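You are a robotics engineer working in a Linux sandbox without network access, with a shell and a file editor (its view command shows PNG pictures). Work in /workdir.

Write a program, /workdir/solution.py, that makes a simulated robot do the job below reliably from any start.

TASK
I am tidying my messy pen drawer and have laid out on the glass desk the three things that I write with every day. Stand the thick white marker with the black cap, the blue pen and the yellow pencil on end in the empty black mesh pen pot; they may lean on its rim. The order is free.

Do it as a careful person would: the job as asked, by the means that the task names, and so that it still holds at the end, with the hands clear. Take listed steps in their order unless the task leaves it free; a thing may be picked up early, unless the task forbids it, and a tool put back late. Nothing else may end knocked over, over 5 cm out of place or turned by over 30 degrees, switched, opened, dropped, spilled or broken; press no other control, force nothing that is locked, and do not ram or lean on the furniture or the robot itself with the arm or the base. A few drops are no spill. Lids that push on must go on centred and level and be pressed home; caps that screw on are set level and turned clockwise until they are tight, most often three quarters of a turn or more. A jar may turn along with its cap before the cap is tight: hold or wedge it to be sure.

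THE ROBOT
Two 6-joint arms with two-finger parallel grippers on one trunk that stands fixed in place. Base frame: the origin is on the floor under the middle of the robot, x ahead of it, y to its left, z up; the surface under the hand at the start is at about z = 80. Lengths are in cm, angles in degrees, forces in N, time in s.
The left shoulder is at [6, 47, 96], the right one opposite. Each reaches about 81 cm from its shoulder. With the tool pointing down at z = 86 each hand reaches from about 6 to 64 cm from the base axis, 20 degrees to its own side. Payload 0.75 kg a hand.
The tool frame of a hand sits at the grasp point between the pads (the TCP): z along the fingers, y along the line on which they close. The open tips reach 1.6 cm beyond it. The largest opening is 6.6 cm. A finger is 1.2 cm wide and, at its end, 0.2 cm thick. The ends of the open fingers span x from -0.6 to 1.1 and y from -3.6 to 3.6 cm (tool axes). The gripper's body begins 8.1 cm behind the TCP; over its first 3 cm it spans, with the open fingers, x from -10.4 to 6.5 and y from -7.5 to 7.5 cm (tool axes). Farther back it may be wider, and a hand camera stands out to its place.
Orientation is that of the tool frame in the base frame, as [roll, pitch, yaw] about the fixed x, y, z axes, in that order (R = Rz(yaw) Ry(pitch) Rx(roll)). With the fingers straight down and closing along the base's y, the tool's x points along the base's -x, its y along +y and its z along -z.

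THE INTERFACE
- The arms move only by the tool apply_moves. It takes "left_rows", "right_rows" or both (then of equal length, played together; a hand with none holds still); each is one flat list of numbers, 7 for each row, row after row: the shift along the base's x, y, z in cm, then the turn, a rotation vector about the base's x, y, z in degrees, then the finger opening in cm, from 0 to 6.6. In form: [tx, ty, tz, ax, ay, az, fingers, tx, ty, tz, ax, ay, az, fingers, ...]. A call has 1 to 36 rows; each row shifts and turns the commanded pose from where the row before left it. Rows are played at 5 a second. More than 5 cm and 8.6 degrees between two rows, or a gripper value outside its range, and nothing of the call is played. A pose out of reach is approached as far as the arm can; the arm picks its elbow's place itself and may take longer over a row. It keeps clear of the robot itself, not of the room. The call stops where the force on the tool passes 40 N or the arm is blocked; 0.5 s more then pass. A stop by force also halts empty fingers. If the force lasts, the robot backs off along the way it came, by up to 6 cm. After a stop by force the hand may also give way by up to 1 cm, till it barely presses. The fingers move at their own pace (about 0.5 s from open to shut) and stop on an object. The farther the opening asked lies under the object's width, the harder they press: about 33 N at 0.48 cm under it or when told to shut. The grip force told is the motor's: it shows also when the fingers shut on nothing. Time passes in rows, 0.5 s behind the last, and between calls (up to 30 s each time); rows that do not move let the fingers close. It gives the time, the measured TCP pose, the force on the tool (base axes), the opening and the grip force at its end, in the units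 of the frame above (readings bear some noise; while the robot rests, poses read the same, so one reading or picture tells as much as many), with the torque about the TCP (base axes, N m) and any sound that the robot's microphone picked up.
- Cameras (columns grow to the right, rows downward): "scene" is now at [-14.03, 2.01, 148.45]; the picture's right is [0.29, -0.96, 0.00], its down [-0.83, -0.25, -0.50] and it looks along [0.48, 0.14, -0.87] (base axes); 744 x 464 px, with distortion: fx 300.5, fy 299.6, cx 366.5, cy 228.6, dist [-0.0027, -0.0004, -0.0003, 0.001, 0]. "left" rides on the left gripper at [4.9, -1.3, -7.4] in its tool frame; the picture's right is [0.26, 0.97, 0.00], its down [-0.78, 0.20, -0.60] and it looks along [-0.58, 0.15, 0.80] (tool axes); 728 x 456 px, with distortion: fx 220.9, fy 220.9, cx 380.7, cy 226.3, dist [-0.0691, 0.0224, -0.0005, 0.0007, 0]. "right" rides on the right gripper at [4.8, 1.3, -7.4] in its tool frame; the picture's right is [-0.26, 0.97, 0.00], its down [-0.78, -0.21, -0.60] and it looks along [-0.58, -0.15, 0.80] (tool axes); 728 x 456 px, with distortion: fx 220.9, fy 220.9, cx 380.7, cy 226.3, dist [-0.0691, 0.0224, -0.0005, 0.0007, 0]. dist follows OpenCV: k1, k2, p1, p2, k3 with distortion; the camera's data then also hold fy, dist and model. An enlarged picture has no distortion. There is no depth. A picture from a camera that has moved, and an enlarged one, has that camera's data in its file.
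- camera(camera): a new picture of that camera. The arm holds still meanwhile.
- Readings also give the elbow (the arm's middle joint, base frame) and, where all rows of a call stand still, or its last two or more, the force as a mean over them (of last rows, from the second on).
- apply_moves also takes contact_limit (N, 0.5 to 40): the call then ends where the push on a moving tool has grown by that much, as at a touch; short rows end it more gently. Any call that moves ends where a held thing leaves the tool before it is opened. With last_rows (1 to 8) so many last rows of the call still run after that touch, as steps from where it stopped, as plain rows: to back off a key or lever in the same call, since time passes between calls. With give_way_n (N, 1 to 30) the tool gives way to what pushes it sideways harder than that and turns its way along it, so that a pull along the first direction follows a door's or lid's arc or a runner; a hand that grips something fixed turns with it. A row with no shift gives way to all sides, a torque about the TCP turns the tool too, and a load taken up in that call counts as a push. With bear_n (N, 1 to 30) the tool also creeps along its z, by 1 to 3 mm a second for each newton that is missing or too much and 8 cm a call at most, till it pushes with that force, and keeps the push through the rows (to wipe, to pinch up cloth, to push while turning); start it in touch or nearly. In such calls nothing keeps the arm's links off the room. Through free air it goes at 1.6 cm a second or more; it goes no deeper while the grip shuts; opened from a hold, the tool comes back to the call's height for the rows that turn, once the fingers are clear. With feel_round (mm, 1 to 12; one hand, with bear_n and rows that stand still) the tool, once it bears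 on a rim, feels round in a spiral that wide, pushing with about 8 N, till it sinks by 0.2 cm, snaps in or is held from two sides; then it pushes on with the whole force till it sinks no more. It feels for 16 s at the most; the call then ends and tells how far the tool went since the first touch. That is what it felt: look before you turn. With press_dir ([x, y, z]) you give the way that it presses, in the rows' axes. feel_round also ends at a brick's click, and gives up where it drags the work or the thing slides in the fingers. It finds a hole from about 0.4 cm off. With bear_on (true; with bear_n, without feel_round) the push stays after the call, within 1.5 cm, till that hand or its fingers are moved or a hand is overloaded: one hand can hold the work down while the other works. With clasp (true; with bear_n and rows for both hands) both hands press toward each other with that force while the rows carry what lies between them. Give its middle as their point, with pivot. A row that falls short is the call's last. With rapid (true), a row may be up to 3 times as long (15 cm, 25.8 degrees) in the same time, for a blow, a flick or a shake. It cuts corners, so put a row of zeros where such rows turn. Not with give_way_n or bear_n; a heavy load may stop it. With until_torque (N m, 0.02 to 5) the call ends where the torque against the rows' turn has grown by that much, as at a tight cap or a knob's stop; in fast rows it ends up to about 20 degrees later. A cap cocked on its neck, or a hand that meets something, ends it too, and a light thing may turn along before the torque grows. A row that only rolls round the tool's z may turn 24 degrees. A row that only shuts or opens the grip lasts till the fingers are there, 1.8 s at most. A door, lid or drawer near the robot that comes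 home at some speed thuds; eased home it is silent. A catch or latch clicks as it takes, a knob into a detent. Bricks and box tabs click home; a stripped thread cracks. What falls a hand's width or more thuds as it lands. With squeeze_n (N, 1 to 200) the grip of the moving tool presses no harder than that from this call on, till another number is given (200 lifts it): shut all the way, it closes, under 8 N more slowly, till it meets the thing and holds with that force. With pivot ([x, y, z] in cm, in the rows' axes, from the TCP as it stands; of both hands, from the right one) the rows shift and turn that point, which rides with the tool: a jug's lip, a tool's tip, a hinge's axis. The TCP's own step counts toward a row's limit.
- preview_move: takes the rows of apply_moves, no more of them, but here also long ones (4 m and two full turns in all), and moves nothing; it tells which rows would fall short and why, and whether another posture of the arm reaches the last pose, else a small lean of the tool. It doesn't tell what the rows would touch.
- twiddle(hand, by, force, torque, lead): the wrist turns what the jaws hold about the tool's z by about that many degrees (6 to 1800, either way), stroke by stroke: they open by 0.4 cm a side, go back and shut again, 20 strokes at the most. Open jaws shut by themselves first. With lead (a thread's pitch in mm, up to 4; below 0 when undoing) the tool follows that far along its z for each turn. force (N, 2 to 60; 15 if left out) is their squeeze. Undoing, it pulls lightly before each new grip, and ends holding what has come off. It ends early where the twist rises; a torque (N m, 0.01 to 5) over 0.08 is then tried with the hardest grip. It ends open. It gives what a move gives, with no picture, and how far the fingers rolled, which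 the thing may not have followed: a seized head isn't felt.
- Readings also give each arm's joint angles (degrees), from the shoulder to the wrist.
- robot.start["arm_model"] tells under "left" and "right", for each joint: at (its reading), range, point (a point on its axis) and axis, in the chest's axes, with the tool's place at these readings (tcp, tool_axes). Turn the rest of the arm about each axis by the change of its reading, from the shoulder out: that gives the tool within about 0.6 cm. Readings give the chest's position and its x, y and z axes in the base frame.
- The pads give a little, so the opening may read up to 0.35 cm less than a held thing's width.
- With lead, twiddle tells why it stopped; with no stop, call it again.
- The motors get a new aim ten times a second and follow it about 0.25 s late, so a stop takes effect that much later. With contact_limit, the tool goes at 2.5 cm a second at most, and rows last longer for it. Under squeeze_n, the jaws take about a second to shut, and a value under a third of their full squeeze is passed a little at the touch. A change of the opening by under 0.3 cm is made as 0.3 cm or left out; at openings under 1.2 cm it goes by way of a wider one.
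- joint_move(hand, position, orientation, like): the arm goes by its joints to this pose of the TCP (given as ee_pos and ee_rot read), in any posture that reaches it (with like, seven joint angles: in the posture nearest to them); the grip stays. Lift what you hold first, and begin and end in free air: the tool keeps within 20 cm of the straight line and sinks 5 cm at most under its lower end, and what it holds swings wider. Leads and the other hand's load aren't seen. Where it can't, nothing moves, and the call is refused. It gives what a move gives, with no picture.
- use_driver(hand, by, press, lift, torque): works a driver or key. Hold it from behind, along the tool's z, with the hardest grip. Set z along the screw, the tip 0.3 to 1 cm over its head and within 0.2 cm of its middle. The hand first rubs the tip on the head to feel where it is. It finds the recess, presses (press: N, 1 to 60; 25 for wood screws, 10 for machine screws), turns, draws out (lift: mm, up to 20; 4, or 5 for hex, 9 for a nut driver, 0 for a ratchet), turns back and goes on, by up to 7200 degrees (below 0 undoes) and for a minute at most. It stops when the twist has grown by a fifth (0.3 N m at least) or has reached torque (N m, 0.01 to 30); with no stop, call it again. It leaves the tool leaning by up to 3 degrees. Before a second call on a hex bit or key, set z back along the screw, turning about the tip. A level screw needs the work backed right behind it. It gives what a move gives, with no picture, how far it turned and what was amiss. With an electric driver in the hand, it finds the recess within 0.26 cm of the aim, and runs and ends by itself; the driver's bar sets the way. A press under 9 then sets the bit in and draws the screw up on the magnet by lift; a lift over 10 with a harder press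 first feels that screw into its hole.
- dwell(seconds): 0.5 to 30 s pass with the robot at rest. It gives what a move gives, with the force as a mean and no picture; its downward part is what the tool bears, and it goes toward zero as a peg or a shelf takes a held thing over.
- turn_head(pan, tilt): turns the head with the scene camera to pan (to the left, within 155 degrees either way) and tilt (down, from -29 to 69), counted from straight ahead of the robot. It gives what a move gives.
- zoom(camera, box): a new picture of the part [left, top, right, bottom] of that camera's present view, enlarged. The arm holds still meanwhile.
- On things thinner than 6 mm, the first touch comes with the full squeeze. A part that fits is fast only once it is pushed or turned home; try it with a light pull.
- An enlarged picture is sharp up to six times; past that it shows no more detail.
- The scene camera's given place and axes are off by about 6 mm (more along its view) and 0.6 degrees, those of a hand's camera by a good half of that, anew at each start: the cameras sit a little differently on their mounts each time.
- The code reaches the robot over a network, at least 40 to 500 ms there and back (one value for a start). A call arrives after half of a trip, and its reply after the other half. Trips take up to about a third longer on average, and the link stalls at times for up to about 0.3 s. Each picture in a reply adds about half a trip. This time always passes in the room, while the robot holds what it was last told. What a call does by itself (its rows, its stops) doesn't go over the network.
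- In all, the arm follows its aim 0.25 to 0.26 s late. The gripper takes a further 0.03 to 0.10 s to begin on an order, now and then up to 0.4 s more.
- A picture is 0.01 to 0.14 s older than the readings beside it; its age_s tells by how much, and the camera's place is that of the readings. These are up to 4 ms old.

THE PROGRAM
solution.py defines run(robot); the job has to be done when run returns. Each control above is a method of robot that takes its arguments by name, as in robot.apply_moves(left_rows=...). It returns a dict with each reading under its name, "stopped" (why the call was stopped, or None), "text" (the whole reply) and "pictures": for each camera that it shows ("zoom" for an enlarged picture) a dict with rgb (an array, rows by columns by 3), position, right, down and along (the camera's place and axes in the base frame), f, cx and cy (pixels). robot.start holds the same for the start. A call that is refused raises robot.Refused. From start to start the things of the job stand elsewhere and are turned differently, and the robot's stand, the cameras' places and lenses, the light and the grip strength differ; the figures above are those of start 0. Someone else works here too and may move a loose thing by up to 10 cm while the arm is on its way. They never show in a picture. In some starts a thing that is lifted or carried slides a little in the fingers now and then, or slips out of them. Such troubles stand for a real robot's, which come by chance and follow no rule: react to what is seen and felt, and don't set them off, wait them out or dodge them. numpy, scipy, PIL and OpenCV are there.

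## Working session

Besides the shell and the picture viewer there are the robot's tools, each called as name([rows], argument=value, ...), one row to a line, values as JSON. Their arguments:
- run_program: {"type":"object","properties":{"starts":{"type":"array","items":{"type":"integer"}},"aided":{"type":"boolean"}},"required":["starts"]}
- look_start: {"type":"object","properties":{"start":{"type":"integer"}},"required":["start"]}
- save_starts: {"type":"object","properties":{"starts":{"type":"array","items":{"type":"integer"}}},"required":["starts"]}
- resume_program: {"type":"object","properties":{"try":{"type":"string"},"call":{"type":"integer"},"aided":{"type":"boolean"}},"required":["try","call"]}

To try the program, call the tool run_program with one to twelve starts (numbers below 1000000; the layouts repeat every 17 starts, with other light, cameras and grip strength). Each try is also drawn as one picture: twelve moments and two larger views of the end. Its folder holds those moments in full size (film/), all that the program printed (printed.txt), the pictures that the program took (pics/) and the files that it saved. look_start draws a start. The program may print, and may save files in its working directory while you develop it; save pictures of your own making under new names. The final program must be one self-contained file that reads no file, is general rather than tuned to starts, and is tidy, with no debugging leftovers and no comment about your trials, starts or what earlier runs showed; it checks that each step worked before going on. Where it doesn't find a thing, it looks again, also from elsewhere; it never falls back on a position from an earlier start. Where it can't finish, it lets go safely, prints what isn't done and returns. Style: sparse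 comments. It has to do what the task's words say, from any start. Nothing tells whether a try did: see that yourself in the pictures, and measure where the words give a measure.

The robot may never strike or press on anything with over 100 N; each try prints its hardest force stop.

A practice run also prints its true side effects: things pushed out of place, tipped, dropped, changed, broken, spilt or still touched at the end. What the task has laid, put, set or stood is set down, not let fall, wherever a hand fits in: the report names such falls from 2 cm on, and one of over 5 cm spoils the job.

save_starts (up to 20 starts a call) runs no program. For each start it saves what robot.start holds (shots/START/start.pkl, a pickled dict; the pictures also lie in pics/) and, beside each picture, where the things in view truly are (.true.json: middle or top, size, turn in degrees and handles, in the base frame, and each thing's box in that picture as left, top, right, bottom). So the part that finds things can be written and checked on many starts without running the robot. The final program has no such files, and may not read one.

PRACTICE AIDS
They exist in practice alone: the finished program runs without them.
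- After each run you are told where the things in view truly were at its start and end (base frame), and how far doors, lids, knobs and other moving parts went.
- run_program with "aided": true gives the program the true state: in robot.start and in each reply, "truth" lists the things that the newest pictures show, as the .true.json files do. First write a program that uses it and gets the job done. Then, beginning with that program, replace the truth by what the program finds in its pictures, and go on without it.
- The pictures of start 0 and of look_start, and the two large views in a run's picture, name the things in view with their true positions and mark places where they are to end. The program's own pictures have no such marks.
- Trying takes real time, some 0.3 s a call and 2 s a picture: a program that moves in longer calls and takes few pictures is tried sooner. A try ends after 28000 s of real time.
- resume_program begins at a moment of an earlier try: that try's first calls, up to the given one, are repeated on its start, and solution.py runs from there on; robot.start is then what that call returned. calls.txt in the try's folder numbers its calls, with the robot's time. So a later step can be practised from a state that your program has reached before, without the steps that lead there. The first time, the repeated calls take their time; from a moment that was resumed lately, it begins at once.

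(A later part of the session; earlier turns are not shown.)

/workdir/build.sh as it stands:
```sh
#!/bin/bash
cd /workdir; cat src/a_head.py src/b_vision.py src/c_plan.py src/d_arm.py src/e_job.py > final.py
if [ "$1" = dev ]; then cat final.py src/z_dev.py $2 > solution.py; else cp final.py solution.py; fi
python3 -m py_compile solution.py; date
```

run_program(starts=[102,103,104,105,106,107,108,109,110], aided=false)

```text
start 102: the program ran to its end; ended at 251 s after 175 calls; force stops 0; side effects: none; picture: runs/016_start102/film.png
truly, at the start (base frame, cm): marker pen middle [27.4, -13.9, 80.9], turned 96.0 degrees; pen pot top [36.8, 17.4, 80.4], turned -86.0 degrees; pencil middle [25.7, 22.4, 80.4], turned -123.0 degrees; rubber-grip pen middle [44.0, -10.9, 80.5], turned -92.0 degrees; pen pot middle [36.8, 17.4, 84.9], turned -86.0 degrees; computer mouse middle [58.0, 22.0, 82.2], turned -82.0 degrees; mouse mat middle [57.5, 21.5, 80.2], turned -90.0 degrees; mobile phone middle [70.0, 0.7, 80.5], turned -115.0 degrees
truly, at the end (base frame, cm): marker pen middle [38.4, 17.9, 87.0], turned 3.0 degrees; pen pot top [36.8, 17.4, 80.4], turned -86.0 degrees; pencil middle [36.7, 15.3, 87.8], turned -49.0 degrees; rubber-grip pen middle [36.1, 17.8, 86.3], turned 120.0 degrees; pen pot middle [36.8, 17.4, 84.9], turned -86.0 degrees; computer mouse middle [58.0, 22.0, 82.2], turned -82.0 degrees; mouse mat middle [57.5, 21.5, 80.2], turned -90.0 degrees
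truly, parts that move: yellow order book cover turns from 0 (shut) to 185 (open) degrees: -0 at the start, -0 to -0 on the way, -0 at the end; dial turns from 0 (shut) to 355 (open) degrees: 0 at the start, 0 to 0 on the way, 0 at the end; phone side button slides from 0 (shut) to 1 (open) mm: -0 at the start, -0 to -0 on the way, -0 at the end; computer power button slides from 0 (shut) to 2 (open) mm: -0 at the start, -0 to -0 on the way, -0 at the end; red hardback notebook cover turns from 0 (shut) to 185 (open) degrees: -0 at the start, -0 to -0 on the way, -0 at the end; maroon notebook cover turns from 0 (shut) to 180 (open) degrees: 0 at the start, 0 to 0 on the way, 0 at the end; top drawer slides from 0 (shut) to 300 (open) mm: 0 at the start, 0 to 0 on the way, 0 at the end
All three were stood in the pot.

start 103: the program ran to its end; ended at 280 s after 188 calls; force stops 0; side effects: none; picture: runs/016_start103/film.png
truly, at the start (base frame, cm): marker pen middle [32.0, -6.0, 80.9], turned 2.0 degrees; pen pot top [50.8, -0.1, 80.4], turned -96.0 degrees; pencil middle [27.1, 9.8, 80.4], turned 48.0 degrees; rubber-grip pen middle [47.0, -21.9, 80.5], turned 4.0 degrees; pen pot middle [50.8, -0.1, 84.9], turned -96.0 degrees; computer mouse middle [58.0, 17.0, 82.2], turned -82.0 degrees; mouse mat middle [57.5, 16.5, 80.2], turned -90.0 degrees; dial middle [73.0, 19.0, 84.8], turned to 0.0 degrees (shut 0.0, open 355.0); mobile phone middle [70.0, -4.2, 80.5], turned -115.0 degrees; timer middle [73.0, 19.0, 81.7], turned -100.0 degrees
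truly, at the end (base frame, cm): marker pen middle [49.2, 0.0, 87.0], turned 13.0 degrees; pen pot top [51.0, 0.3, 80.4], turned -95.0 degrees; pencil middle [52.1, 2.1, 87.8], turned 101.0 degrees; rubber-grip pen middle [51.6, -0.2, 86.3], turned 105.0 degrees; keyboard middle [60.0, 51.5, 81.3], turned -88.0 degrees
truly, parts that move: dial turns from 0 (shut) to 355 (open) degrees: 0 at the start, 0 to 0 on the way, 0 at the end; yellow order book cover turns from 0 (shut) to 185 (open) degrees: -0 at the start, -0 to -0 on the way, -0 at the end; phone side button slides from 0 (shut) to 1 (open) mm: -0 at the start, -0 to -0 on the way, -0 at the end; computer power button slides from 0 (shut) to 2 (open) mm: -0 at the start, -0 to -0 on the way, -0 at the end; top drawer slides from 0 (shut) to 300 (open) mm: 0 at the start, 0 to 0 on the way, 0 at the end; tablet cover turns from 0 (shut) to 180 (open) degrees: -0 at the start, -0 to -0 on the way, -0 at the end
Setback: the fingers missed the pencil.
All three were stood in the pot.

start 104: the program ran to its end; ended at 357 s after 189 calls; force stops 0; side effects: none; picture: runs/016_start104/film.png
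truly, at the start (base frame, cm): marker pen middle [36.7, -17.0, 80.9], turned 159.0 degrees; pencil middle [27.2, 23.8, 80.4], turned 113.0 degrees; rubber-grip pen middle [47.1, -12.7, 80.5], turned 75.0 degrees; pen pot middle [41.1, 9.3, 84.9], turned 127.0 degrees; computer mouse middle [58.0, 12.0, 82.2], turned -82.0 degrees; mouse mat middle [57.5, 11.5, 80.2], turned -90.0 degrees; mobile phone middle [70.0, -9.3, 80.5], turned -115.0 degrees
truly, at the end (base frame, cm): marker pen middle [41.8, 9.9, 87.2], turned -131.0 degrees; pen pot top [41.2, 9.6, 80.4], turned 126.0 degrees; pencil middle [40.3, 8.2, 87.5], turned 85.0 degrees; rubber-grip pen middle [41.5, 8.8, 86.3], turned 173.0 degrees; pen pot middle [41.2, 9.6, 84.9], turned 126.0 degrees; keyboard middle [60.0, 46.5, 81.3], turned -88.0 degrees
truly, parts that move: yellow order book cover turns from 0 (shut) to 185 (open) degrees: -0 at the start, -0 to -0 on the way, -0 at the end; dial turns from 0 (shut) to 355 (open) degrees: 0 at the start, 0 to 0 on the way, 0 at the end; computer power button slides from 0 (shut) to 2 (open) mm: -0 at the start, -0 to -0 on the way, -0 at the end; phone side button slides from 0 (shut) to 1 (open) mm: -0 at the start, -0 to -0 on the way, -0 at the end
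Setback: the marker is not where it was seen.
All three were stood in the pot.

start 105: the program ran to its end; ended at 302 s after 182 calls; force stops 0; side effects: none; picture: runs/016_start105/film.png
truly, at the start (base frame, cm): marker pen middle [45.7, -23.4, 80.9], turned -112.0 degrees; pen pot top [44.9, -7.9, 80.4], turned -123.0 degrees; pencil middle [45.8, 12.3, 80.4], turned -125.0 degrees; rubber-grip pen middle [61.3, -18.6, 80.5], turned -159.0 degrees; pen pot middle [44.9, -7.9, 84.9], turned -123.0 degrees; computer mouse middle [63.0, 17.0, 82.2], turned -82.0 degrees; mouse mat middle [62.5, 16.5, 80.2], turned -90.0 degrees
truly, at the end (base frame, cm): marker pen middle [45.6, -7.8, 87.1], turned 103.0 degrees; pen pot top [44.9, -7.9, 80.4], turned -124.0 degrees; pencil middle [44.7, -5.6, 88.0], turned -109.0 degrees; rubber-grip pen middle [45.5, -9.3, 86.4], turned -8.0 degrees; pen pot middle [44.9, -7.9, 84.9], turned -124.0 degrees
truly, parts that move: yellow order book cover turns from 0 (shut) to 185 (open) degrees: -0 at the start, -0 to -0 on the way, -0 at the end; top drawer slides from 0 (shut) to 300 (open) mm: 0 at the start, 0 to 0 on the way, 0 at the end; dial turns from 0 (shut) to 355 (open) degrees: 0 at the start, 0 to 0 on the way, 0 at the end; computer power button slides from 0 (shut) to 2 (open) mm: -0 at the start, -0 to -0 on the way, -0 at the end; phone side button slides from 0 (shut) to 1 (open) mm: -0 at the start, -0 to -0 on the way, -0 at the end; maroon notebook cover turns from 0 (shut) to 180 (open) degrees: 0 at the start, 0 to 0 on the way, 0 at the end; red hardback notebook cover turns from 0 (shut) to 185 (open) degrees: -0 at the start, -0 to -0 on the way, -0 at the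 end; lilac notebook cover turns from 0 (shut) to 180 (open) degrees: 0 at the start, 0 to 0 on the way, 0 at the end
All three were stood in the pot.

start 106: the program ran to its end; ended at 281 s after 187 calls; force stops 0; side effects: none; picture: runs/016_start106/film.png
truly, at the start (base frame, cm): marker pen middle [40.4, -28.3, 80.9], turned 17.0 degrees; pen pot top [37.5, -6.0, 80.4], turned -78.0 degrees; pencil middle [38.9, 21.0, 80.4], turned 151.0 degrees; rubber-grip pen middle [60.2, -16.6, 80.5], turned 119.0 degrees; pen pot middle [37.5, -6.0, 84.9], turned -78.0 degrees; computer mouse middle [63.0, 12.0, 82.2], turned -82.0 degrees; mouse mat middle [62.5, 11.5, 80.2], turned -90.0 degrees
truly, at the end (base frame, cm): marker pen middle [38.0, -4.3, 86.9], turned 64.0 degrees; pen pot top [37.7, -5.9, 80.4], turned -78.0 degrees; pencil middle [35.9, -7.6, 88.1], turned 14.0 degrees; rubber-grip pen middle [37.2, -6.2, 86.3], turned -11.0 degrees; pen pot middle [37.7, -5.9, 84.9], turned -78.0 degrees
truly, parts that move: yellow order book cover turns from 0 (shut) to 185 (open) degrees: -0 at the start, -0 to -0 on the way, -0 at the end; top drawer slides from 0 (shut) to 300 (open) mm: 0 at the start, 0 to 0 on the way, 0 at the end; dial turns from 0 (shut) to 355 (open) degrees: 0 at the start, 0 to 0 on the way, 0 at the end; computer power button slides from 0 (shut) to 2 (open) mm: -0 at the start, -0 to -0 on the way, -0 at the end; lilac notebook cover turns from 0 (shut) to 180 (open) degrees: 0 at the start, 0 to 0 on the way, 0 at the end; phone side button slides from 0 (shut) to 1 (open) mm: -0 at the start, -0 to -0 on the way, -0 at the end
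All three were stood in the pot.

start 107: the program ran to its end; ended at 264 s after 179 calls; force stops 0; side effects: none; picture: runs/016_start107/film.png
truly, at the start (base frame, cm): marker pen middle [46.2, -26.3, 80.9], turned 92.0 degrees; pen pot top [43.6, -10.7, 80.4], turned 96.0 degrees; pencil middle [42.3, 12.7, 80.4], turned -131.0 degrees; rubber-grip pen middle [57.2, -23.9, 80.5], turned -170.0 degrees; pen pot middle [43.6, -10.7, 84.9], turned 96.0 degrees; computer mouse middle [63.0, 7.0, 82.2], turned -82.0 degrees; mouse mat middle [62.5, 6.5, 80.2], turned -90.0 degrees
truly, at the end (base frame, cm): marker pen middle [43.1, -9.1, 87.0], turned -94.0 degrees; pen pot top [43.6, -10.6, 80.4], turned 96.0 degrees; pencil middle [44.6, -12.2, 87.7], turned -85.0 degrees; rubber-grip pen middle [43.3, -12.7, 87.0], turned -136.0 degrees; pen pot middle [43.6, -10.6, 84.9], turned 96.0 degrees
truly, parts that move: yellow order book cover turns from 0 (shut) to 185 (open) degrees: -0 at the start, -0 to -0 on the way, -0 at the end; top drawer slides from 0 (shut) to 300 (open) mm: 0 at the start, 0 to 0 on the way, 0 at the end; dial turns from 0 (shut) to 355 (open) degrees: 0 at the start, 0 to 0 on the way, 0 at the end; computer power button slides from 0 (shut) to 2 (open) mm: -0 at the start, -0 to -0 on the way, -0 at the end; red hardback notebook cover turns from 0 (shut) to 185 (open) degrees: -0 at the start, -0 to -0 on the way, -0 at the end; phone side button slides from 0 (shut) to 1 (open) mm: -0 at the start, -0 to -0 on the way, -0 at the end
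All three were stood in the pot.

start 108: the program ran to its end; ended at 406 s after 264 calls; force stops 0; side effects: none; picture: runs/016_start108/film.png
truly, at the start (base frame, cm): marker pen middle [22.6, -10.2, 80.9], turned 89.0 degrees; pen pot top [38.4, -6.7, 80.4], turned 62.0 degrees; pencil middle [29.6, 3.2, 80.4], turned 18.0 degrees; rubber-grip pen middle [52.2, -9.9, 80.5], turned 137.0 degrees; pen pot middle [38.4, -6.7, 84.9], turned 62.0 degrees; computer mouse middle [58.0, 12.0, 82.2], turned -82.0 degrees; mobile phone middle [70.0, -9.3, 80.5], turned -115.0 degrees; mouse mat middle [57.5, 11.5, 80.2], turned -90.0 degrees
truly, at the end (base frame, cm): marker pen middle [38.3, -7.5, 86.5], turned 117.0 degrees; pen pot top [38.4, -6.7, 80.4], turned 62.0 degrees; pencil middle [39.7, -5.2, 87.7], turned 82.0 degrees; rubber-grip pen middle [38.5, -5.4, 86.3], turned -32.0 degrees; pen pot middle [38.4, -6.7, 84.9], turned 62.0 degrees; keyboard middle [60.0, 46.5, 81.3], turned -88.0 degrees
truly, parts that move: yellow order book cover turns from 0 (shut) to 185 (open) degrees: -0 at the start, -0 to -0 on the way, -0 at the end; dial turns from 0 (shut) to 355 (open) degrees: 0 at the start, 0 to 0 on the way, 0 at the end; phone side button slides from 0 (shut) to 1 (open) mm: -0 at the start, -0 to -0 on the way, -0 at the end; computer power button slides from 0 (shut) to 2 (open) mm: -0 at the start, -0 to -0 on the way, -0 at the end
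Setback: the marker is not where it was seen.
Setback: the pencil left the fingers.
Setback: the fingers missed the pencil.
All three were stood in the pot.

start 109: the program ran to its end; ended at 358 s after 252 calls; force stops 0; side effects: none; picture: runs/016_start109/film.png
truly, at the start (base frame, cm): marker pen middle [27.4, -30.6, 80.9], turned -17.0 degrees; pen pot top [41.4, -3.8, 80.4], turned 97.0 degrees; pencil middle [22.5, 17.2, 80.4], turned 94.0 degrees; rubber-grip pen middle [48.4, -15.6, 80.5], turned 175.0 degrees; pen pot middle [41.4, -3.8, 84.9], turned 97.0 degrees; computer mouse middle [58.0, 12.0, 82.2], turned -82.0 degrees; mouse mat middle [57.5, 11.5, 80.2], turned -90.0 degrees
truly, at the end (base frame, cm): marker pen middle [40.4, -2.5, 87.0], turned 124.0 degrees; pen pot top [41.4, -3.8, 80.4], turned 97.0 degrees; pencil middle [43.1, -4.5, 87.6], turned -162.0 degrees; rubber-grip pen middle [41.0, -4.2, 86.3], turned 9.0 degrees; keyboard middle [60.0, 46.5, 81.3], turned -88.0 degrees; pen pot middle [41.4, -3.8, 84.9], turned 97.0 degrees
truly, parts that move: yellow order book cover turns from 0 (shut) to 185 (open) degrees: -0 at the start, -0 to -0 on the way, -0 at the end; top drawer slides from 0 (shut) to 300 (open) mm: 0 at the start, 0 to 0 on the way, 0 at the end; dial turns from 0 (shut) to 355 (open) degrees: 0 at the start, 0 to 0 on the way, 0 at the end; computer power button slides from 0 (shut) to 2 (open) mm: -0 at the start, -0 to -0 on the way, -0 at the end; phone side button slides from 0 (shut) to 1 (open) mm: -0 at the start, -0 to -0 on the way, -0 at the end; maroon notebook cover turns from 0 (shut) to 180 (open) degrees: 0 at the start, 0 to 0 on the way, 0 at the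 end
Setback: the marker left the fingers.
Setback: the blue pen left the fingers.
All three were stood in the pot.

start 110: the program ran to its end; ended at 405 s after 236 calls; force stops 0; side effects: none; picture: runs/016_start110/film.png
truly, at the start (base frame, cm): marker pen middle [44.3, -28.9, 80.9], turned 62.0 degrees; pen pot top [43.9, -7.9, 80.4], turned 13.0 degrees; pencil middle [32.2, 0.9, 80.4], turned 115.0 degrees; rubber-grip pen middle [57.0, -19.2, 80.5], turned -152.0 degrees; pen pot middle [43.9, -7.9, 84.9], turned 13.0 degrees; computer mouse middle [63.0, 12.0, 82.2], turned -82.0 degrees; mouse mat middle [62.5, 11.5, 80.2], turned -90.0 degrees
truly, at the end (base frame, cm): marker pen middle [43.3, -6.4, 86.9], turned -59.0 degrees; pen pot top [43.9, -7.9, 80.4], turned 12.0 degrees; pencil middle [44.9, -6.5, 87.6], turned 75.0 degrees; rubber-grip pen middle [43.0, -9.1, 86.5], turned -63.0 degrees; pen pot middle [43.9, -7.9, 84.9], turned 12.0 degrees
truly, parts that move: yellow order book cover turns from 0 (shut) to 185 (open) degrees: -0 at the start, -0 to -0 on the way, -0 at the end; top drawer slides from 0 (shut) to 300 (open) mm: 0 at the start, 0 to 0 on the way, 0 at the end; dial turns from 0 (shut) to 355 (open) degrees: 0 at the start, 0 to 0 on the way, 0 at the end; computer power button slides from 0 (shut) to 2 (open) mm: -0 at the start, -0 to -0 on the way, -0 at the end; phone side button slides from 0 (shut) to 1 (open) mm: -0 at the start, -0 to -0 on the way, -0 at the end; maroon notebook cover turns from 0 (shut) to 180 (open) degrees: 0 at the start, 0 to 0 on the way, 0 at the end; red hardback notebook cover turns from 0 (shut) to 185 (open) degrees: -0 at the start, -0 to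 -0 on the way, -0 at the end
Setback: the blue pen left the fingers.
Setback: the pencil left the fingers.
All three were stood in the pot.
```

View /workdir/runs/016_start107/film.png

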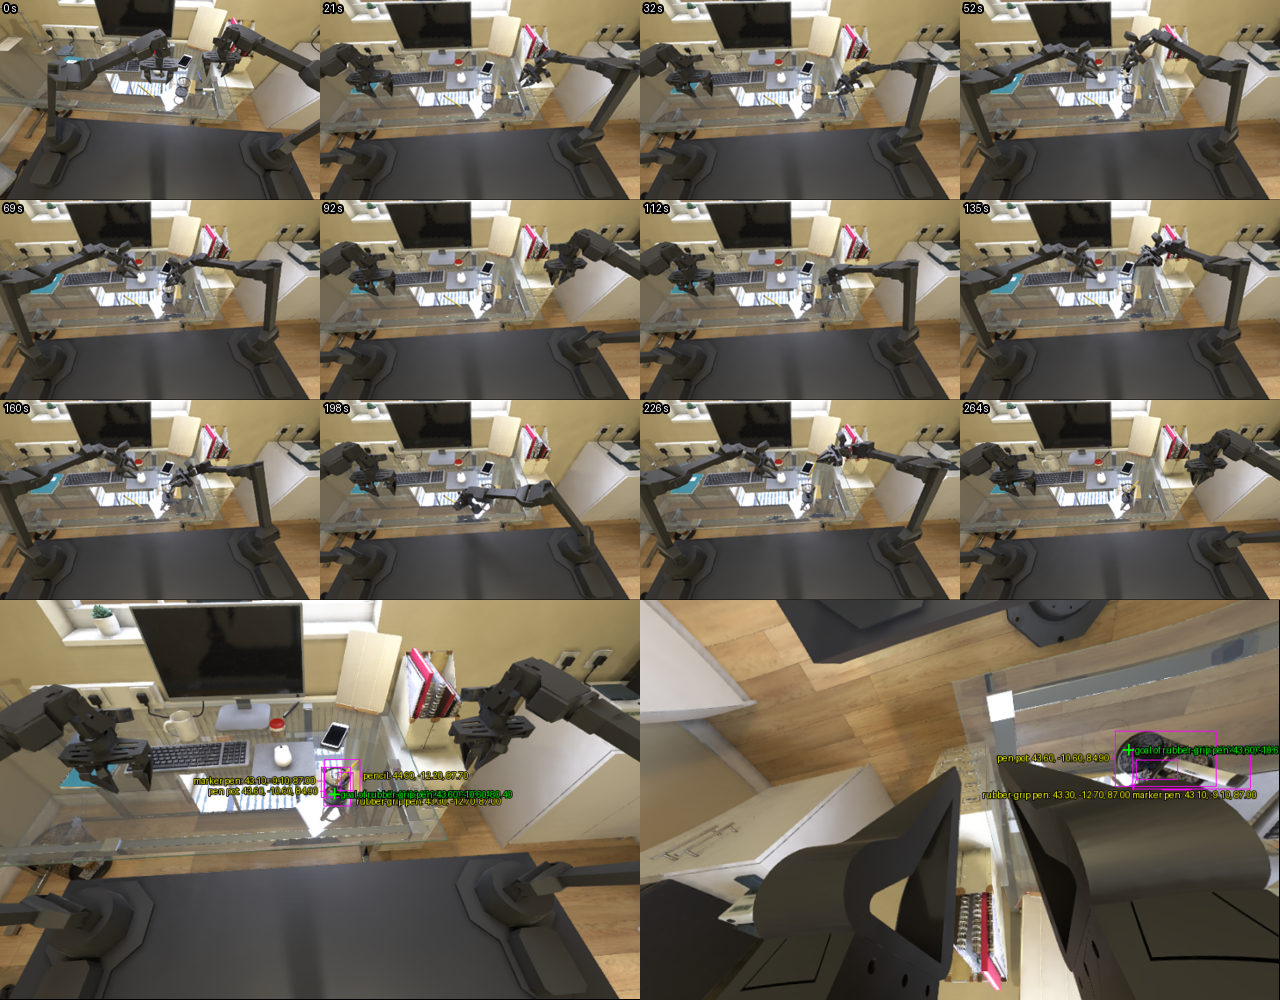

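run_program(starts=[111,112,113,114,115,116,117,118], aided=false)

```text
start 111: the program ran to its end; ended at 334 s after 205 calls; force stops 0; side effects: none; picture: runs/017_start111/film.png
truly, at the start (base frame, cm): marker pen middle [25.8, -29.2, 80.9], turned -58.0 degrees; pen pot top [39.5, -9.2, 80.4], turned -28.0 degrees; pencil middle [28.2, 11.7, 80.4], turned -64.0 degrees; rubber-grip pen middle [49.6, -24.7, 80.5], turned -165.0 degrees; pen pot middle [39.5, -9.2, 84.9], turned -28.0 degrees; computer mouse middle [58.0, 7.0, 82.2], turned -82.0 degrees; mouse mat middle [57.5, 6.5, 80.2], turned -90.0 degrees; dial middle [73.0, 9.0, 84.8], turned to 0.0 degrees (shut 0.0, open 355.0); mobile phone middle [70.0, -14.3, 80.5], turned -115.0 degrees; timer middle [73.0, 9.0, 81.7], turned -100.0 degrees
truly, at the end (base frame, cm): marker pen middle [39.1, -7.4, 87.0], turned -93.0 degrees; pen pot top [39.6, -9.1, 80.4], turned -27.0 degrees; pencil middle [39.1, -11.1, 87.8], turned -141.0 degrees; rubber-grip pen middle [39.5, -9.6, 86.3], turned 39.0 degrees; pen pot middle [39.6, -9.1, 84.9], turned -27.0 degrees; keyboard middle [60.0, 41.5, 81.3], turned -88.0 degrees
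truly, parts that move: dial turns from 0 (shut) to 355 (open) degrees: 0 at the start, 0 to 0 on the way, 0 at the end; yellow order book cover turns from 0 (shut) to 185 (open) degrees: -0 at the start, -0 to -0 on the way, -0 at the end; computer power button slides from 0 (shut) to 2 (open) mm: -0 at the start, -0 to -0 on the way, -0 at the end; phone side button slides from 0 (shut) to 1 (open) mm: -0 at the start, -0 to -0 on the way, -0 at the end; maroon notebook cover turns from 0 (shut) to 180 (open) degrees: 0 at the start, 0 to 0 on the way, 0 at the end; red hardback notebook cover turns from 0 (shut) to 185 (open) degrees: -0 at the start, -0 to -0 on the way, -0 at the end; top drawer slides from 0 (shut) to 300 (open) mm: 0 at the start, 0 to 0 on the way, 0 at the end
Setback: the blue pen left the fingers.
All three were stood in the pot.

start 112: the program ran to its end; ended at 262 s after 178 calls; force stops 0; side effects: none; picture: runs/017_start112/film.png
truly, at the start (base frame, cm): marker pen middle [32.0, -31.6, 80.9], turned -101.0 degrees; pen pot top [27.4, -11.3, 80.4], turned 124.0 degrees; pencil middle [35.8, -2.9, 80.4], turned 171.0 degrees; rubber-grip pen middle [46.7, -13.7, 80.5], turned 173.0 degrees; pen pot middle [27.4, -11.3, 84.9], turned 124.0 degrees; computer mouse middle [58.0, 7.0, 82.2], turned -82.0 degrees; mouse mat middle [57.5, 6.5, 80.2], turned -90.0 degrees; dial middle [73.0, 9.0, 84.8], turned to 0.0 degrees (shut 0.0, open 355.0); timer middle [73.0, 9.0, 81.7], turned -100.0 degrees; mobile phone middle [70.0, -14.3, 80.5], turned -115.0 degrees
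truly, at the end (base frame, cm): marker pen middle [27.5, -10.6, 86.5], turned 99.0 degrees; pen pot top [27.4, -11.3, 80.4], turned 123.0 degrees; pencil middle [27.3, -13.2, 87.7], turned 124.0 degrees; rubber-grip pen middle [28.7, -10.6, 86.4], turned -84.0 degrees; pen pot middle [27.4, -11.3, 84.9], turned 123.0 degrees; keyboard middle [60.0, 41.5, 81.3], turned -88.0 degrees
truly, parts that move: dial turns from 0 (shut) to 355 (open) degrees: 0 at the start, 0 to 0 on the way, 0 at the end; yellow order book cover turns from 0 (shut) to 185 (open) degrees: -0 at the start, -0 to -0 on the way, -0 at the end
All three were stood in the pot.

start 113: the program ran to its end; ended at 279 s after 180 calls; force stops 0; side effects: none; picture: runs/017_start113/film.png
truly, at the start (base frame, cm): marker pen middle [25.7, -16.6, 80.9], turned -154.0 degrees; pen pot top [36.9, 2.0, 80.4], turned -85.0 degrees; pencil middle [38.5, 18.7, 80.4], turned -62.0 degrees; rubber-grip pen middle [46.9, -15.1, 80.5], turned -27.0 degrees; pen pot middle [36.9, 2.0, 84.9], turned -85.0 degrees; mobile phone middle [70.0, -9.2, 80.5], turned -115.0 degrees; computer mouse middle [58.0, 12.0, 82.2], turned -82.0 degrees; mouse mat middle [57.5, 11.5, 80.2], turned -90.0 degrees
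truly, at the end (base frame, cm): marker pen middle [38.0, 1.0, 87.0], turned 150.0 degrees; pen pot top [37.0, 2.2, 80.4], turned -86.0 degrees; pencil middle [36.0, 4.0, 87.7], turned -106.0 degrees; rubber-grip pen middle [36.4, 1.8, 86.3], turned 78.0 degrees; keyboard middle [60.0, 46.5, 81.3], turned -88.0 degrees; pen pot middle [37.0, 2.2, 84.9], turned -86.0 degrees
truly, parts that move: yellow order book cover turns from 0 (shut) to 185 (open) degrees: -0 at the start, -0 to -0 on the way, -0 at the end; dial turns from 0 (shut) to 355 (open) degrees: 0 at the start, 0 to 0 on the way, 0 at the end; phone side button slides from 0 (shut) to 1 (open) mm: -0 at the start, -0 to -0 on the way, -0 at the end; computer power button slides from 0 (shut) to 2 (open) mm: -0 at the start, -0 to -0 on the way, -0 at the end
All three were stood in the pot.

start 114: the program ran to its end; ended at 277 s after 188 calls; force stops 0; side effects: none; picture: runs/017_start114/film.png
truly, at the start (base frame, cm): marker pen middle [34.9, -30.6, 80.9], turned 99.0 degrees; pen pot top [31.0, -4.7, 80.4], turned 106.0 degrees; pencil middle [36.2, 12.1, 80.4], turned -134.0 degrees; rubber-grip pen middle [47.6, -15.3, 80.5], turned 39.0 degrees; pen pot middle [31.0, -4.7, 84.9], turned 106.0 degrees; computer mouse middle [58.0, 12.0, 82.2], turned -82.0 degrees; mouse mat middle [57.5, 11.5, 80.2], turned -90.0 degrees; dial middle [73.0, 14.0, 84.8], turned to 0.0 degrees (shut 0.0, open 355.0); timer middle [73.0, 14.0, 81.7], turned -100.0 degrees; mobile phone middle [70.0, -9.2, 80.5], turned -115.0 degrees
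truly, at the end (base frame, cm): marker pen middle [31.1, -3.0, 87.0], turned -116.0 degrees; pen pot top [31.1, -4.6, 80.4], turned 106.0 degrees; pencil middle [29.2, -5.5, 87.7], turned -17.0 degrees; rubber-grip pen middle [30.5, -4.8, 86.3], turned -16.0 degrees; pen pot middle [31.1, -4.6, 84.9], turned 106.0 degrees; keyboard middle [60.0, 46.5, 81.3], turned -88.0 degrees
truly, parts that move: dial turns from 0 (shut) to 355 (open) degrees: 0 at the start, 0 to 0 on the way, 0 at the end; yellow order book cover turns from 0 (shut) to 185 (open) degrees: -0 at the start, -0 to -0 on the way, -0 at the end; top drawer slides from 0 (shut) to 300 (open) mm: 0 at the start, 0 to 0 on the way, 0 at the end; phone side button slides from 0 (shut) to 1 (open) mm: -0 at the start, -0 to -0 on the way, -0 at the end; computer power button slides from 0 (shut) to 2 (open) mm: -0 at the start, -0 to -0 on the way, -0 at the end
All three were stood in the pot.

start 115: the program ran to its end; ended at 469 s after 225 calls; force stops 0; side effects: none; picture: runs/017_start115/film.png
truly, at the start (base frame, cm): marker pen middle [35.4, -31.1, 80.9], turned -44.0 degrees; pen pot top [38.4, -1.7, 80.4], turned 143.0 degrees; pencil middle [28.1, 17.1, 80.4], turned -176.0 degrees; rubber-grip pen middle [45.0, -17.4, 80.5], turned 172.0 degrees; pen pot middle [38.4, -1.7, 84.9], turned 143.0 degrees; computer mouse middle [58.0, 12.0, 82.2], turned -82.0 degrees; mouse mat middle [57.5, 11.5, 80.2], turned -90.0 degrees; dial middle [73.0, 14.0, 84.8], turned to 0.0 degrees (shut 0.0, open 355.0); timer middle [73.0, 14.0, 81.7], turned -100.0 degrees; mobile phone middle [70.0, -9.3, 80.5], turned -115.0 degrees
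truly, at the end (base frame, cm): marker pen middle [38.0, -0.3, 86.9], turned 114.0 degrees; pen pot top [38.4, -1.7, 80.4], turned 143.0 degrees; pencil middle [39.7, -0.7, 87.5], turned -125.0 degrees; rubber-grip pen middle [37.7, -2.6, 86.4], turned 120.0 degrees; keyboard middle [60.0, 46.5, 81.3], turned -88.0 degrees; pen pot middle [38.4, -1.7, 84.9], turned 143.0 degrees
truly, parts that move: dial turns from 0 (shut) to 355 (open) degrees: 0 at the start, 0 to 0 on the way, 0 at the end; yellow order book cover turns from 0 (shut) to 185 (open) degrees: -0 at the start, -0 to -0 on the way, -0 at the end; top drawer slides from 0 (shut) to 300 (open) mm: 0 at the start, 0 to 0 on the way, 0 at the end; computer power button slides from 0 (shut) to 2 (open) mm: -0 at the start, -0 to -0 on the way, -0 at the end; phone side button slides from 0 (shut) to 1 (open) mm: -0 at the start, -0 to -0 on the way, -0 at the end
Setback: the blue pen left the fingers.
Setback: the blue pen left the fingers.
Setback: the blue pen is not where it was seen.
All three were stood in the pot.

start 116: the program ran to its end; ended at 376 s after 219 calls; force stops 0; side effects: none; picture: runs/017_start116/film.png
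truly, at the start (base frame, cm): marker pen middle [29.8, -19.3, 80.9], turned -123.0 degrees; pen pot top [42.1, 4.4, 80.4], turned -102.0 degrees; pencil middle [34.9, 20.3, 80.4], turned -25.0 degrees; rubber-grip pen middle [52.5, -10.3, 80.5], turned -61.0 degrees; pen pot middle [42.1, 4.4, 84.9], turned -102.0 degrees; computer mouse middle [63.0, 12.0, 82.2], turned -82.0 degrees; mouse mat middle [62.5, 11.5, 80.2], turned -90.0 degrees
truly, at the end (base frame, cm): marker pen middle [42.6, 2.7, 87.0], turned 123.0 degrees; pen pot top [42.2, 4.6, 80.4], turned -104.0 degrees; pencil middle [42.2, 6.3, 87.6], turned -65.0 degrees; rubber-grip pen middle [41.1, 4.3, 86.3], turned -115.0 degrees; pen pot middle [42.2, 4.6, 84.9], turned -104.0 degrees
truly, parts that move: yellow order book cover turns from 0 (shut) to 185 (open) degrees: -0 at the start, -0 to -0 on the way, -0 at the end; dial turns from 0 (shut) to 355 (open) degrees: 0 at the start, 0 to 0 on the way, 0 at the end; computer power button slides from 0 (shut) to 2 (open) mm: -0 at the start, -0 to -0 on the way, -0 at the end; phone side button slides from 0 (shut) to 1 (open) mm: -0 at the start, -0 to -0 on the way, -0 at the end
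Setback: the marker is not where it was seen.
All three were stood in the pot.

start 117: the program ran to its end; ended at 294 s after 179 calls; force stops 0; side effects: none; picture: runs/017_start117/film.png
truly, at the start (base frame, cm): marker pen middle [31.7, -15.7, 80.9], turned -9.0 degrees; pen pot top [28.2, -4.7, 80.4], turned -21.0 degrees; pencil middle [33.1, 15.8, 80.4], turned -100.0 degrees; rubber-grip pen middle [47.0, -29.5, 80.5], turned -21.0 degrees; pen pot middle [28.2, -4.7, 84.9], turned -21.0 degrees; computer mouse middle [58.0, 12.0, 82.2], turned -82.0 degrees; mouse mat middle [57.5, 11.5, 80.2], turned -90.0 degrees; dial middle [73.0, 14.0, 84.8], turned to 0.0 degrees (shut 0.0, open 355.0); timer middle [73.0, 14.0, 81.7], turned -100.0 degrees; mobile phone middle [70.0, -9.3, 80.5], turned -115.0 degrees
truly, at the end (base frame, cm): marker pen middle [28.7, -3.0, 87.0], turned 53.0 degrees; pen pot top [28.2, -4.6, 80.4], turned -21.0 degrees; pencil middle [29.0, -6.4, 87.6], turned 79.0 degrees; rubber-grip pen middle [27.7, -5.1, 86.3], turned -1.0 degrees; pen pot middle [28.2, -4.6, 84.9], turned -21.0 degrees; keyboard middle [60.0, 46.5, 81.3], turned -88.0 degrees
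truly, parts that move: dial turns from 0 (shut) to 355 (open) degrees: 0 at the start, 0 to 0 on the way, 0 at the end; yellow order book cover turns from 0 (shut) to 185 (open) degrees: -0 at the start, -0 to -0 on the way, -0 at the end; phone side button slides from 0 (shut) to 1 (open) mm: -0 at the start, -0 to -0 on the way, -0 at the end; top drawer slides from 0 (shut) to 300 (open) mm: 0 at the start, 0 to 0 on the way, 0 at the end
All three were stood in the pot.

start 118: the program ran to its end; ended at 292 s after 184 calls; force stops 0; side effects: none; picture: runs/017_start118/film.png
truly, at the start (base frame, cm): marker pen middle [35.4, -23.4, 80.9], turned -68.0 degrees; pen pot top [32.9, -8.8, 80.4], turned -178.0 degrees; pencil middle [36.1, 16.9, 80.4], turned 36.0 degrees; rubber-grip pen middle [50.3, -21.7, 80.5], turned 69.0 degrees; pen pot middle [32.9, -8.8, 84.9], turned -178.0 degrees; computer mouse middle [58.0, 12.0, 82.2], turned -82.0 degrees; mouse mat middle [57.5, 11.5, 80.2], turned -90.0 degrees; dial middle [73.0, 14.0, 84.8], turned to 0.0 degrees (shut 0.0, open 355.0); mobile phone middle [70.0, -9.2, 80.5], turned -115.0 degrees; timer middle [73.0, 14.0, 81.7], turned -100.0 degrees
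truly, at the end (base frame, cm): marker pen middle [32.4, -8.1, 86.6], turned 75.0 degrees; pen pot top [32.9, -8.8, 80.4], turned -178.0 degrees; pencil middle [31.8, -10.8, 87.9], turned -164.0 degrees; rubber-grip pen middle [32.7, -9.7, 86.3], turned 16.0 degrees; pen pot middle [32.9, -8.8, 84.9], turned -178.0 degrees; keyboard middle [60.0, 46.5, 81.3], turned -88.0 degrees
truly, parts that move: dial turns from 0 (shut) to 355 (open) degrees: 0 at the start, 0 to 0 on the way, 0 at the end; yellow order book cover turns from 0 (shut) to 185 (open) degrees: -0 at the start, -0 to -0 on the way, -0 at the end; red hardback notebook cover turns from 0 (shut) to 185 (open) degrees: -0 at the start, -0 to -0 on the way, -0 at the end; maroon notebook cover turns from 0 (shut) to 180 (open) degrees: 0 at the start, 0 to 0 on the way, 0 at the end; lilac notebook cover turns from 0 (shut) to 180 (open) degrees: 0 at the start, 0 to 0 on the way, 0 at the end; top drawer slides from 0 (shut) to 300 (open) mm: 0 at the start, 0 to 0 on the way, 0 at the end; phone side button slides from 0 (shut) to 1 (open) mm: -0 at the start, -0 to -0 on the way, -0 at the end
All three were stood in the pot.
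```

```bash
cd /workdir && ls runs/017_start115 && head -30 runs/017_start115/calls.txt | cut -c1-220 && cat runs/017_start115/printed.txt
```

```text
calls.txt
film
film.png
pics
printed.txt
solution.py
1 1.4 s turn_head
2 2.0 s camera
3 6.7 s apply_moves
4 10.0 s apply_moves
5 10.5 s zoom
6 24.7 s apply_moves
7 25.3 s camera
8 26.7 s zoom
9 29.4 s apply_moves
10 29.9 s camera
11 32.6 s apply_moves
12 34.1 s apply_moves
13 35.5 s apply_moves
14 37.0 s apply_moves
15 38.5 s apply_moves
16 39.9 s apply_moves
17 41.3 s apply_moves
18 42.7 s apply_moves
19 43.3 s camera
20 46.0 s apply_moves
21 48.4 s apply_moves
22 48.9 s zoom
23 56.1 s apply_moves
24 60.7 s apply_moves
25 61.3 s zoom
26 62.2 s camera
27 63.0 s zoom
28 64.1 s zoom
29 65.1 s zoom
30 67.6 s apply_moves
Setback: the blue pen left the fingers.
Setback: the blue pen left the fingers.
Setback: the blue pen is not where it was seen.
All three were stood in the pot.
```

```bash
cd /workdir && ./build.sh dev
```

```text
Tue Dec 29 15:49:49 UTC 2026
```

run_program(starts=[103,108,109,110,111,115], aided=true)

```text
start 103: the program ran to its end; ended at 268 s after 185 calls; force stops 0; side effects: none; picture: runs/018_start103/film.png
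truly, at the start (base frame, cm): marker pen middle [32.0, -6.0, 80.9], turned 2.0 degrees; pen pot top [50.8, -0.1, 80.4], turned -96.0 degrees; pencil middle [27.1, 9.8, 80.4], turned 48.0 degrees; rubber-grip pen middle [47.0, -21.9, 80.5], turned 4.0 degrees; pen pot middle [50.8, -0.1, 84.9], turned -96.0 degrees; computer mouse middle [58.0, 17.0, 82.2], turned -82.0 degrees; mouse mat middle [57.5, 16.5, 80.2], turned -90.0 degrees; dial middle [73.0, 19.0, 84.8], turned to 0.0 degrees (shut 0.0, open 355.0); mobile phone middle [70.0, -4.2, 80.5], turned -115.0 degrees; timer middle [73.0, 19.0, 81.7], turned -100.0 degrees
truly, at the end (base frame, cm): marker pen middle [49.7, -0.6, 86.8], turned 11.0 degrees; pen pot top [51.0, 0.1, 80.4], turned -96.0 degrees; pencil middle [51.2, 3.1, 88.7], turned -109.0 degrees; rubber-grip pen middle [52.1, -0.6, 86.4], turned 81.0 degrees; keyboard middle [60.0, 51.5, 81.3], turned -88.0 degrees; computer mouse middle [58.0, 17.0, 82.2], turned -82.0 degrees
truly, parts that move: dial turns from 0 (shut) to 355 (open) degrees: 0 at the start, 0 to 0 on the way, 0 at the end; yellow order book cover turns from 0 (shut) to 185 (open) degrees: -0 at the start, -0 to -0 on the way, -0 at the end; phone side button slides from 0 (shut) to 1 (open) mm: -0 at the start, -0 to -0 on the way, -0 at the end; computer power button slides from 0 (shut) to 2 (open) mm: -0 at the start, -0 to -0 on the way, -0 at the end; top drawer slides from 0 (shut) to 300 (open) mm: 0 at the start, 0 to 0 on the way, 0 at the end; tablet cover turns from 0 (shut) to 180 (open) degrees: -0 at the start, -0 to -0 on the way, -0 at the end
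All three were stood in the pot.

start 108: the program ran to its end; ended at 324 s after 217 calls; force stops 0; side effects: none; picture: runs/018_start108/film.png
truly, at the start (base frame, cm): marker pen middle [22.6, -10.2, 80.9], turned 89.0 degrees; pen pot top [38.4, -6.7, 80.4], turned 62.0 degrees; pencil middle [29.6, 3.2, 80.4], turned 18.0 degrees; rubber-grip pen middle [52.2, -9.9, 80.5], turned 137.0 degrees; pen pot middle [38.4, -6.7, 84.9], turned 62.0 degrees; computer mouse middle [58.0, 12.0, 82.2], turned -82.0 degrees; mobile phone middle [70.0, -9.3, 80.5], turned -115.0 degrees; mouse mat middle [57.5, 11.5, 80.2], turned -90.0 degrees
truly, at the end (base frame, cm): marker pen middle [39.4, -7.7, 86.9], turned -32.0 degrees; pen pot top [38.4, -6.7, 80.4], turned 63.0 degrees; pencil middle [37.1, -5.1, 87.7], turned -93.0 degrees; rubber-grip pen middle [37.8, -6.9, 86.3], turned 64.0 degrees; pen pot middle [38.4, -6.7, 84.9], turned 63.0 degrees; keyboard middle [60.0, 46.5, 81.3], turned -88.0 degrees
truly, parts that move: yellow order book cover turns from 0 (shut) to 185 (open) degrees: -0 at the start, -0 to -0 on the way, -0 at the end; dial turns from 0 (shut) to 355 (open) degrees: 0 at the start, 0 to 0 on the way, 0 at the end; computer power button slides from 0 (shut) to 2 (open) mm: -0 at the start, -0 to -0 on the way, -0 at the end; phone side button slides from 0 (shut) to 1 (open) mm: -0 at the start, -0 to -0 on the way, -0 at the end; tablet cover turns from 0 (shut) to 180 (open) degrees: -0 at the start, -0 to -0 on the way, -0 at the end
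Setback: the pencil left the fingers.
All three were stood in the pot.

start 109: the program ran to its end; ended at 316 s after 212 calls; force stops 0; side effects: none; picture: runs/018_start109/film.png
truly, at the start (base frame, cm): marker pen middle [27.4, -30.6, 80.9], turned -17.0 degrees; pen pot top [41.4, -3.8, 80.4], turned 97.0 degrees; pencil middle [22.5, 17.2, 80.4], turned 94.0 degrees; rubber-grip pen middle [48.4, -15.6, 80.5], turned 175.0 degrees; pen pot middle [41.4, -3.8, 84.9], turned 97.0 degrees; computer mouse middle [58.0, 12.0, 82.2], turned -82.0 degrees; mouse mat middle [57.5, 11.5, 80.2], turned -90.0 degrees
truly, at the end (base frame, cm): marker pen middle [42.5, -4.4, 86.8], turned -14.0 degrees; pen pot top [41.4, -3.7, 80.4], turned 97.0 degrees; pencil middle [40.0, -2.1, 87.7], turned -4.0 degrees; rubber-grip pen middle [41.9, -3.0, 86.3], turned 172.0 degrees; pen pot middle [41.4, -3.7, 84.9], turned 97.0 degrees; keyboard middle [60.0, 46.5, 81.3], turned -88.0 degrees
truly, parts that move: yellow order book cover turns from 0 (shut) to 185 (open) degrees: -0 at the start, -0 to -0 on the way, -0 at the end; top drawer slides from 0 (shut) to 300 (open) mm: 0 at the start, 0 to 0 on the way, 0 at the end; dial turns from 0 (shut) to 355 (open) degrees: 0 at the start, 0 to 0 on the way, 0 at the end; computer power button slides from 0 (shut) to 2 (open) mm: -0 at the start, -0 to -0 on the way, -0 at the end; phone side button slides from 0 (shut) to 1 (open) mm: -0 at the start, -0 to -0 on the way, -0 at the end
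Setback: the marker is not where it was seen.
All three were stood in the pot.

start 110: the program ran to its end; ended at 310 s after 180 calls; force stops 0; side effects: none; picture: runs/018_start110/film.png
truly, at the start (base frame, cm): marker pen middle [44.3, -28.9, 80.9], turned 62.0 degrees; pen pot top [43.9, -7.9, 80.4], turned 13.0 degrees; pencil middle [32.2, 0.9, 80.4], turned 115.0 degrees; rubber-grip pen middle [57.0, -19.2, 80.5], turned -152.0 degrees; pen pot middle [43.9, -7.9, 84.9], turned 13.0 degrees; computer mouse middle [63.0, 12.0, 82.2], turned -82.0 degrees; mouse mat middle [62.5, 11.5, 80.2], turned -90.0 degrees
truly, at the end (base frame, cm): marker pen middle [45.0, -7.8, 87.2], turned -160.0 degrees; pen pot top [43.9, -7.9, 80.4], turned 13.0 degrees; pencil middle [42.9, -9.7, 87.8], turned -80.0 degrees; rubber-grip pen middle [43.4, -7.5, 86.3], turned 111.0 degrees; pen pot middle [43.9, -7.9, 84.9], turned 13.0 degrees
truly, parts that move: yellow order book cover turns from 0 (shut) to 185 (open) degrees: -0 at the start, -0 to -0 on the way, -0 at the end; top drawer slides from 0 (shut) to 300 (open) mm: 0 at the start, 0 to 0 on the way, 0 at the end; dial turns from 0 (shut) to 355 (open) degrees: 0 at the start, 0 to 0 on the way, 0 at the end; computer power button slides from 0 (shut) to 2 (open) mm: -0 at the start, -0 to -0 on the way, -0 at the end; phone side button slides from 0 (shut) to 1 (open) mm: -0 at the start, -0 to -0 on the way, -0 at the end; maroon notebook cover turns from 0 (shut) to 180 (open) degrees: 0 at the start, 0 to 0 on the way, 0 at the end; red hardback notebook cover turns from 0 (shut) to 185 (open) degrees: -0 at the start, -0 to -0 on the way, -0 at the end
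All three were stood in the pot.

start 111: the program ran to its end; ended at 326 s after 198 calls; force stops 0; side effects: none; picture: runs/018_start111/film.png
truly, at the start (base frame, cm): marker pen middle [25.8, -29.2, 80.9], turned -58.0 degrees; pen pot top [39.5, -9.2, 80.4], turned -28.0 degrees; pencil middle [28.2, 11.7, 80.4], turned -64.0 degrees; rubber-grip pen middle [49.6, -24.7, 80.5], turned -165.0 degrees; pen pot middle [39.5, -9.2, 84.9], turned -28.0 degrees; computer mouse middle [58.0, 7.0, 82.2], turned -82.0 degrees; mouse mat middle [57.5, 6.5, 80.2], turned -90.0 degrees; dial middle [73.0, 9.0, 84.8], turned to 0.0 degrees (shut 0.0, open 355.0); mobile phone middle [70.0, -14.3, 80.5], turned -115.0 degrees; timer middle [73.0, 9.0, 81.7], turned -100.0 degrees
truly, at the end (base frame, cm): marker pen middle [40.1, -8.7, 86.5], turned 85.0 degrees; pen pot top [39.5, -9.2, 80.4], turned -28.0 degrees; pencil middle [38.0, -10.1, 87.7], turned -118.0 degrees; rubber-grip pen middle [39.0, -10.4, 86.4], turned -56.0 degrees; pen pot middle [39.5, -9.2, 84.9], turned -28.0 degrees; keyboard middle [60.0, 41.5, 81.3], turned -88.0 degrees
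truly, parts that move: dial turns from 0 (shut) to 355 (open) degrees: 0 at the start, 0 to 0 on the way, 0 at the end; yellow order book cover turns from 0 (shut) to 185 (open) degrees: -0 at the start, -0 to -0 on the way, -0 at the end; computer power button slides from 0 (shut) to 2 (open) mm: -0 at the start, -0 to -0 on the way, -0 at the end; phone side button slides from 0 (shut) to 1 (open) mm: -0 at the start, -0 to -0 on the way, -0 at the end; maroon notebook cover turns from 0 (shut) to 180 (open) degrees: 0 at the start, 0 to 0 on the way, 0 at the end; red hardback notebook cover turns from 0 (shut) to 185 (open) degrees: -0 at the start, -0 to -0 on the way, -0 at the end; top drawer slides from 0 (shut) to 300 (open) mm: 0 at the start, 0 to 0 on the way, 0 at the end
Setback: the marker left the fingers.
All three were stood in the pot.

start 115: the program ran to its end; ended at 338 s after 168 calls; force stops 0; side effects: none; picture: runs/018_start115/film.png
truly, at the start (base frame, cm): marker pen middle [35.4, -31.1, 80.9], turned -44.0 degrees; pen pot top [38.4, -1.7, 80.4], turned 143.0 degrees; pencil middle [28.1, 17.1, 80.4], turned -176.0 degrees; rubber-grip pen middle [45.0, -17.4, 80.5], turned 172.0 degrees; pen pot middle [38.4, -1.7, 84.9], turned 143.0 degrees; computer mouse middle [58.0, 12.0, 82.2], turned -82.0 degrees; mouse mat middle [57.5, 11.5, 80.2], turned -90.0 degrees; dial middle [73.0, 14.0, 84.8], turned to 0.0 degrees (shut 0.0, open 355.0); timer middle [73.0, 14.0, 81.7], turned -100.0 degrees; mobile phone middle [70.0, -9.3, 80.5], turned -115.0 degrees
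truly, at the end (base frame, cm): marker pen middle [37.8, -0.2, 87.0], turned 108.0 degrees; pen pot top [38.4, -1.7, 80.4], turned 143.0 degrees; pencil middle [40.3, -1.1, 87.7], turned -118.0 degrees; rubber-grip pen middle [38.1, -2.3, 86.4], turned -157.0 degrees; pen pot middle [38.4, -1.7, 84.9], turned 143.0 degrees; keyboard middle [60.0, 46.5, 81.3], turned -88.0 degrees
truly, parts that move: dial turns from 0 (shut) to 355 (open) degrees: 0 at the start, 0 to 0 on the way, 0 at the end; yellow order book cover turns from 0 (shut) to 185 (open) degrees: -0 at the start, -0 to -0 on the way, -0 at the end; top drawer slides from 0 (shut) to 300 (open) mm: 0 at the start, 0 to 0 on the way, 0 at the end; computer power button slides from 0 (shut) to 2 (open) mm: -0 at the start, -0 to -0 on the way, -0 at the end; phone side button slides from 0 (shut) to 1 (open) mm: -0 at the start, -0 to -0 on the way, -0 at the end
All three were stood in the pot.
```

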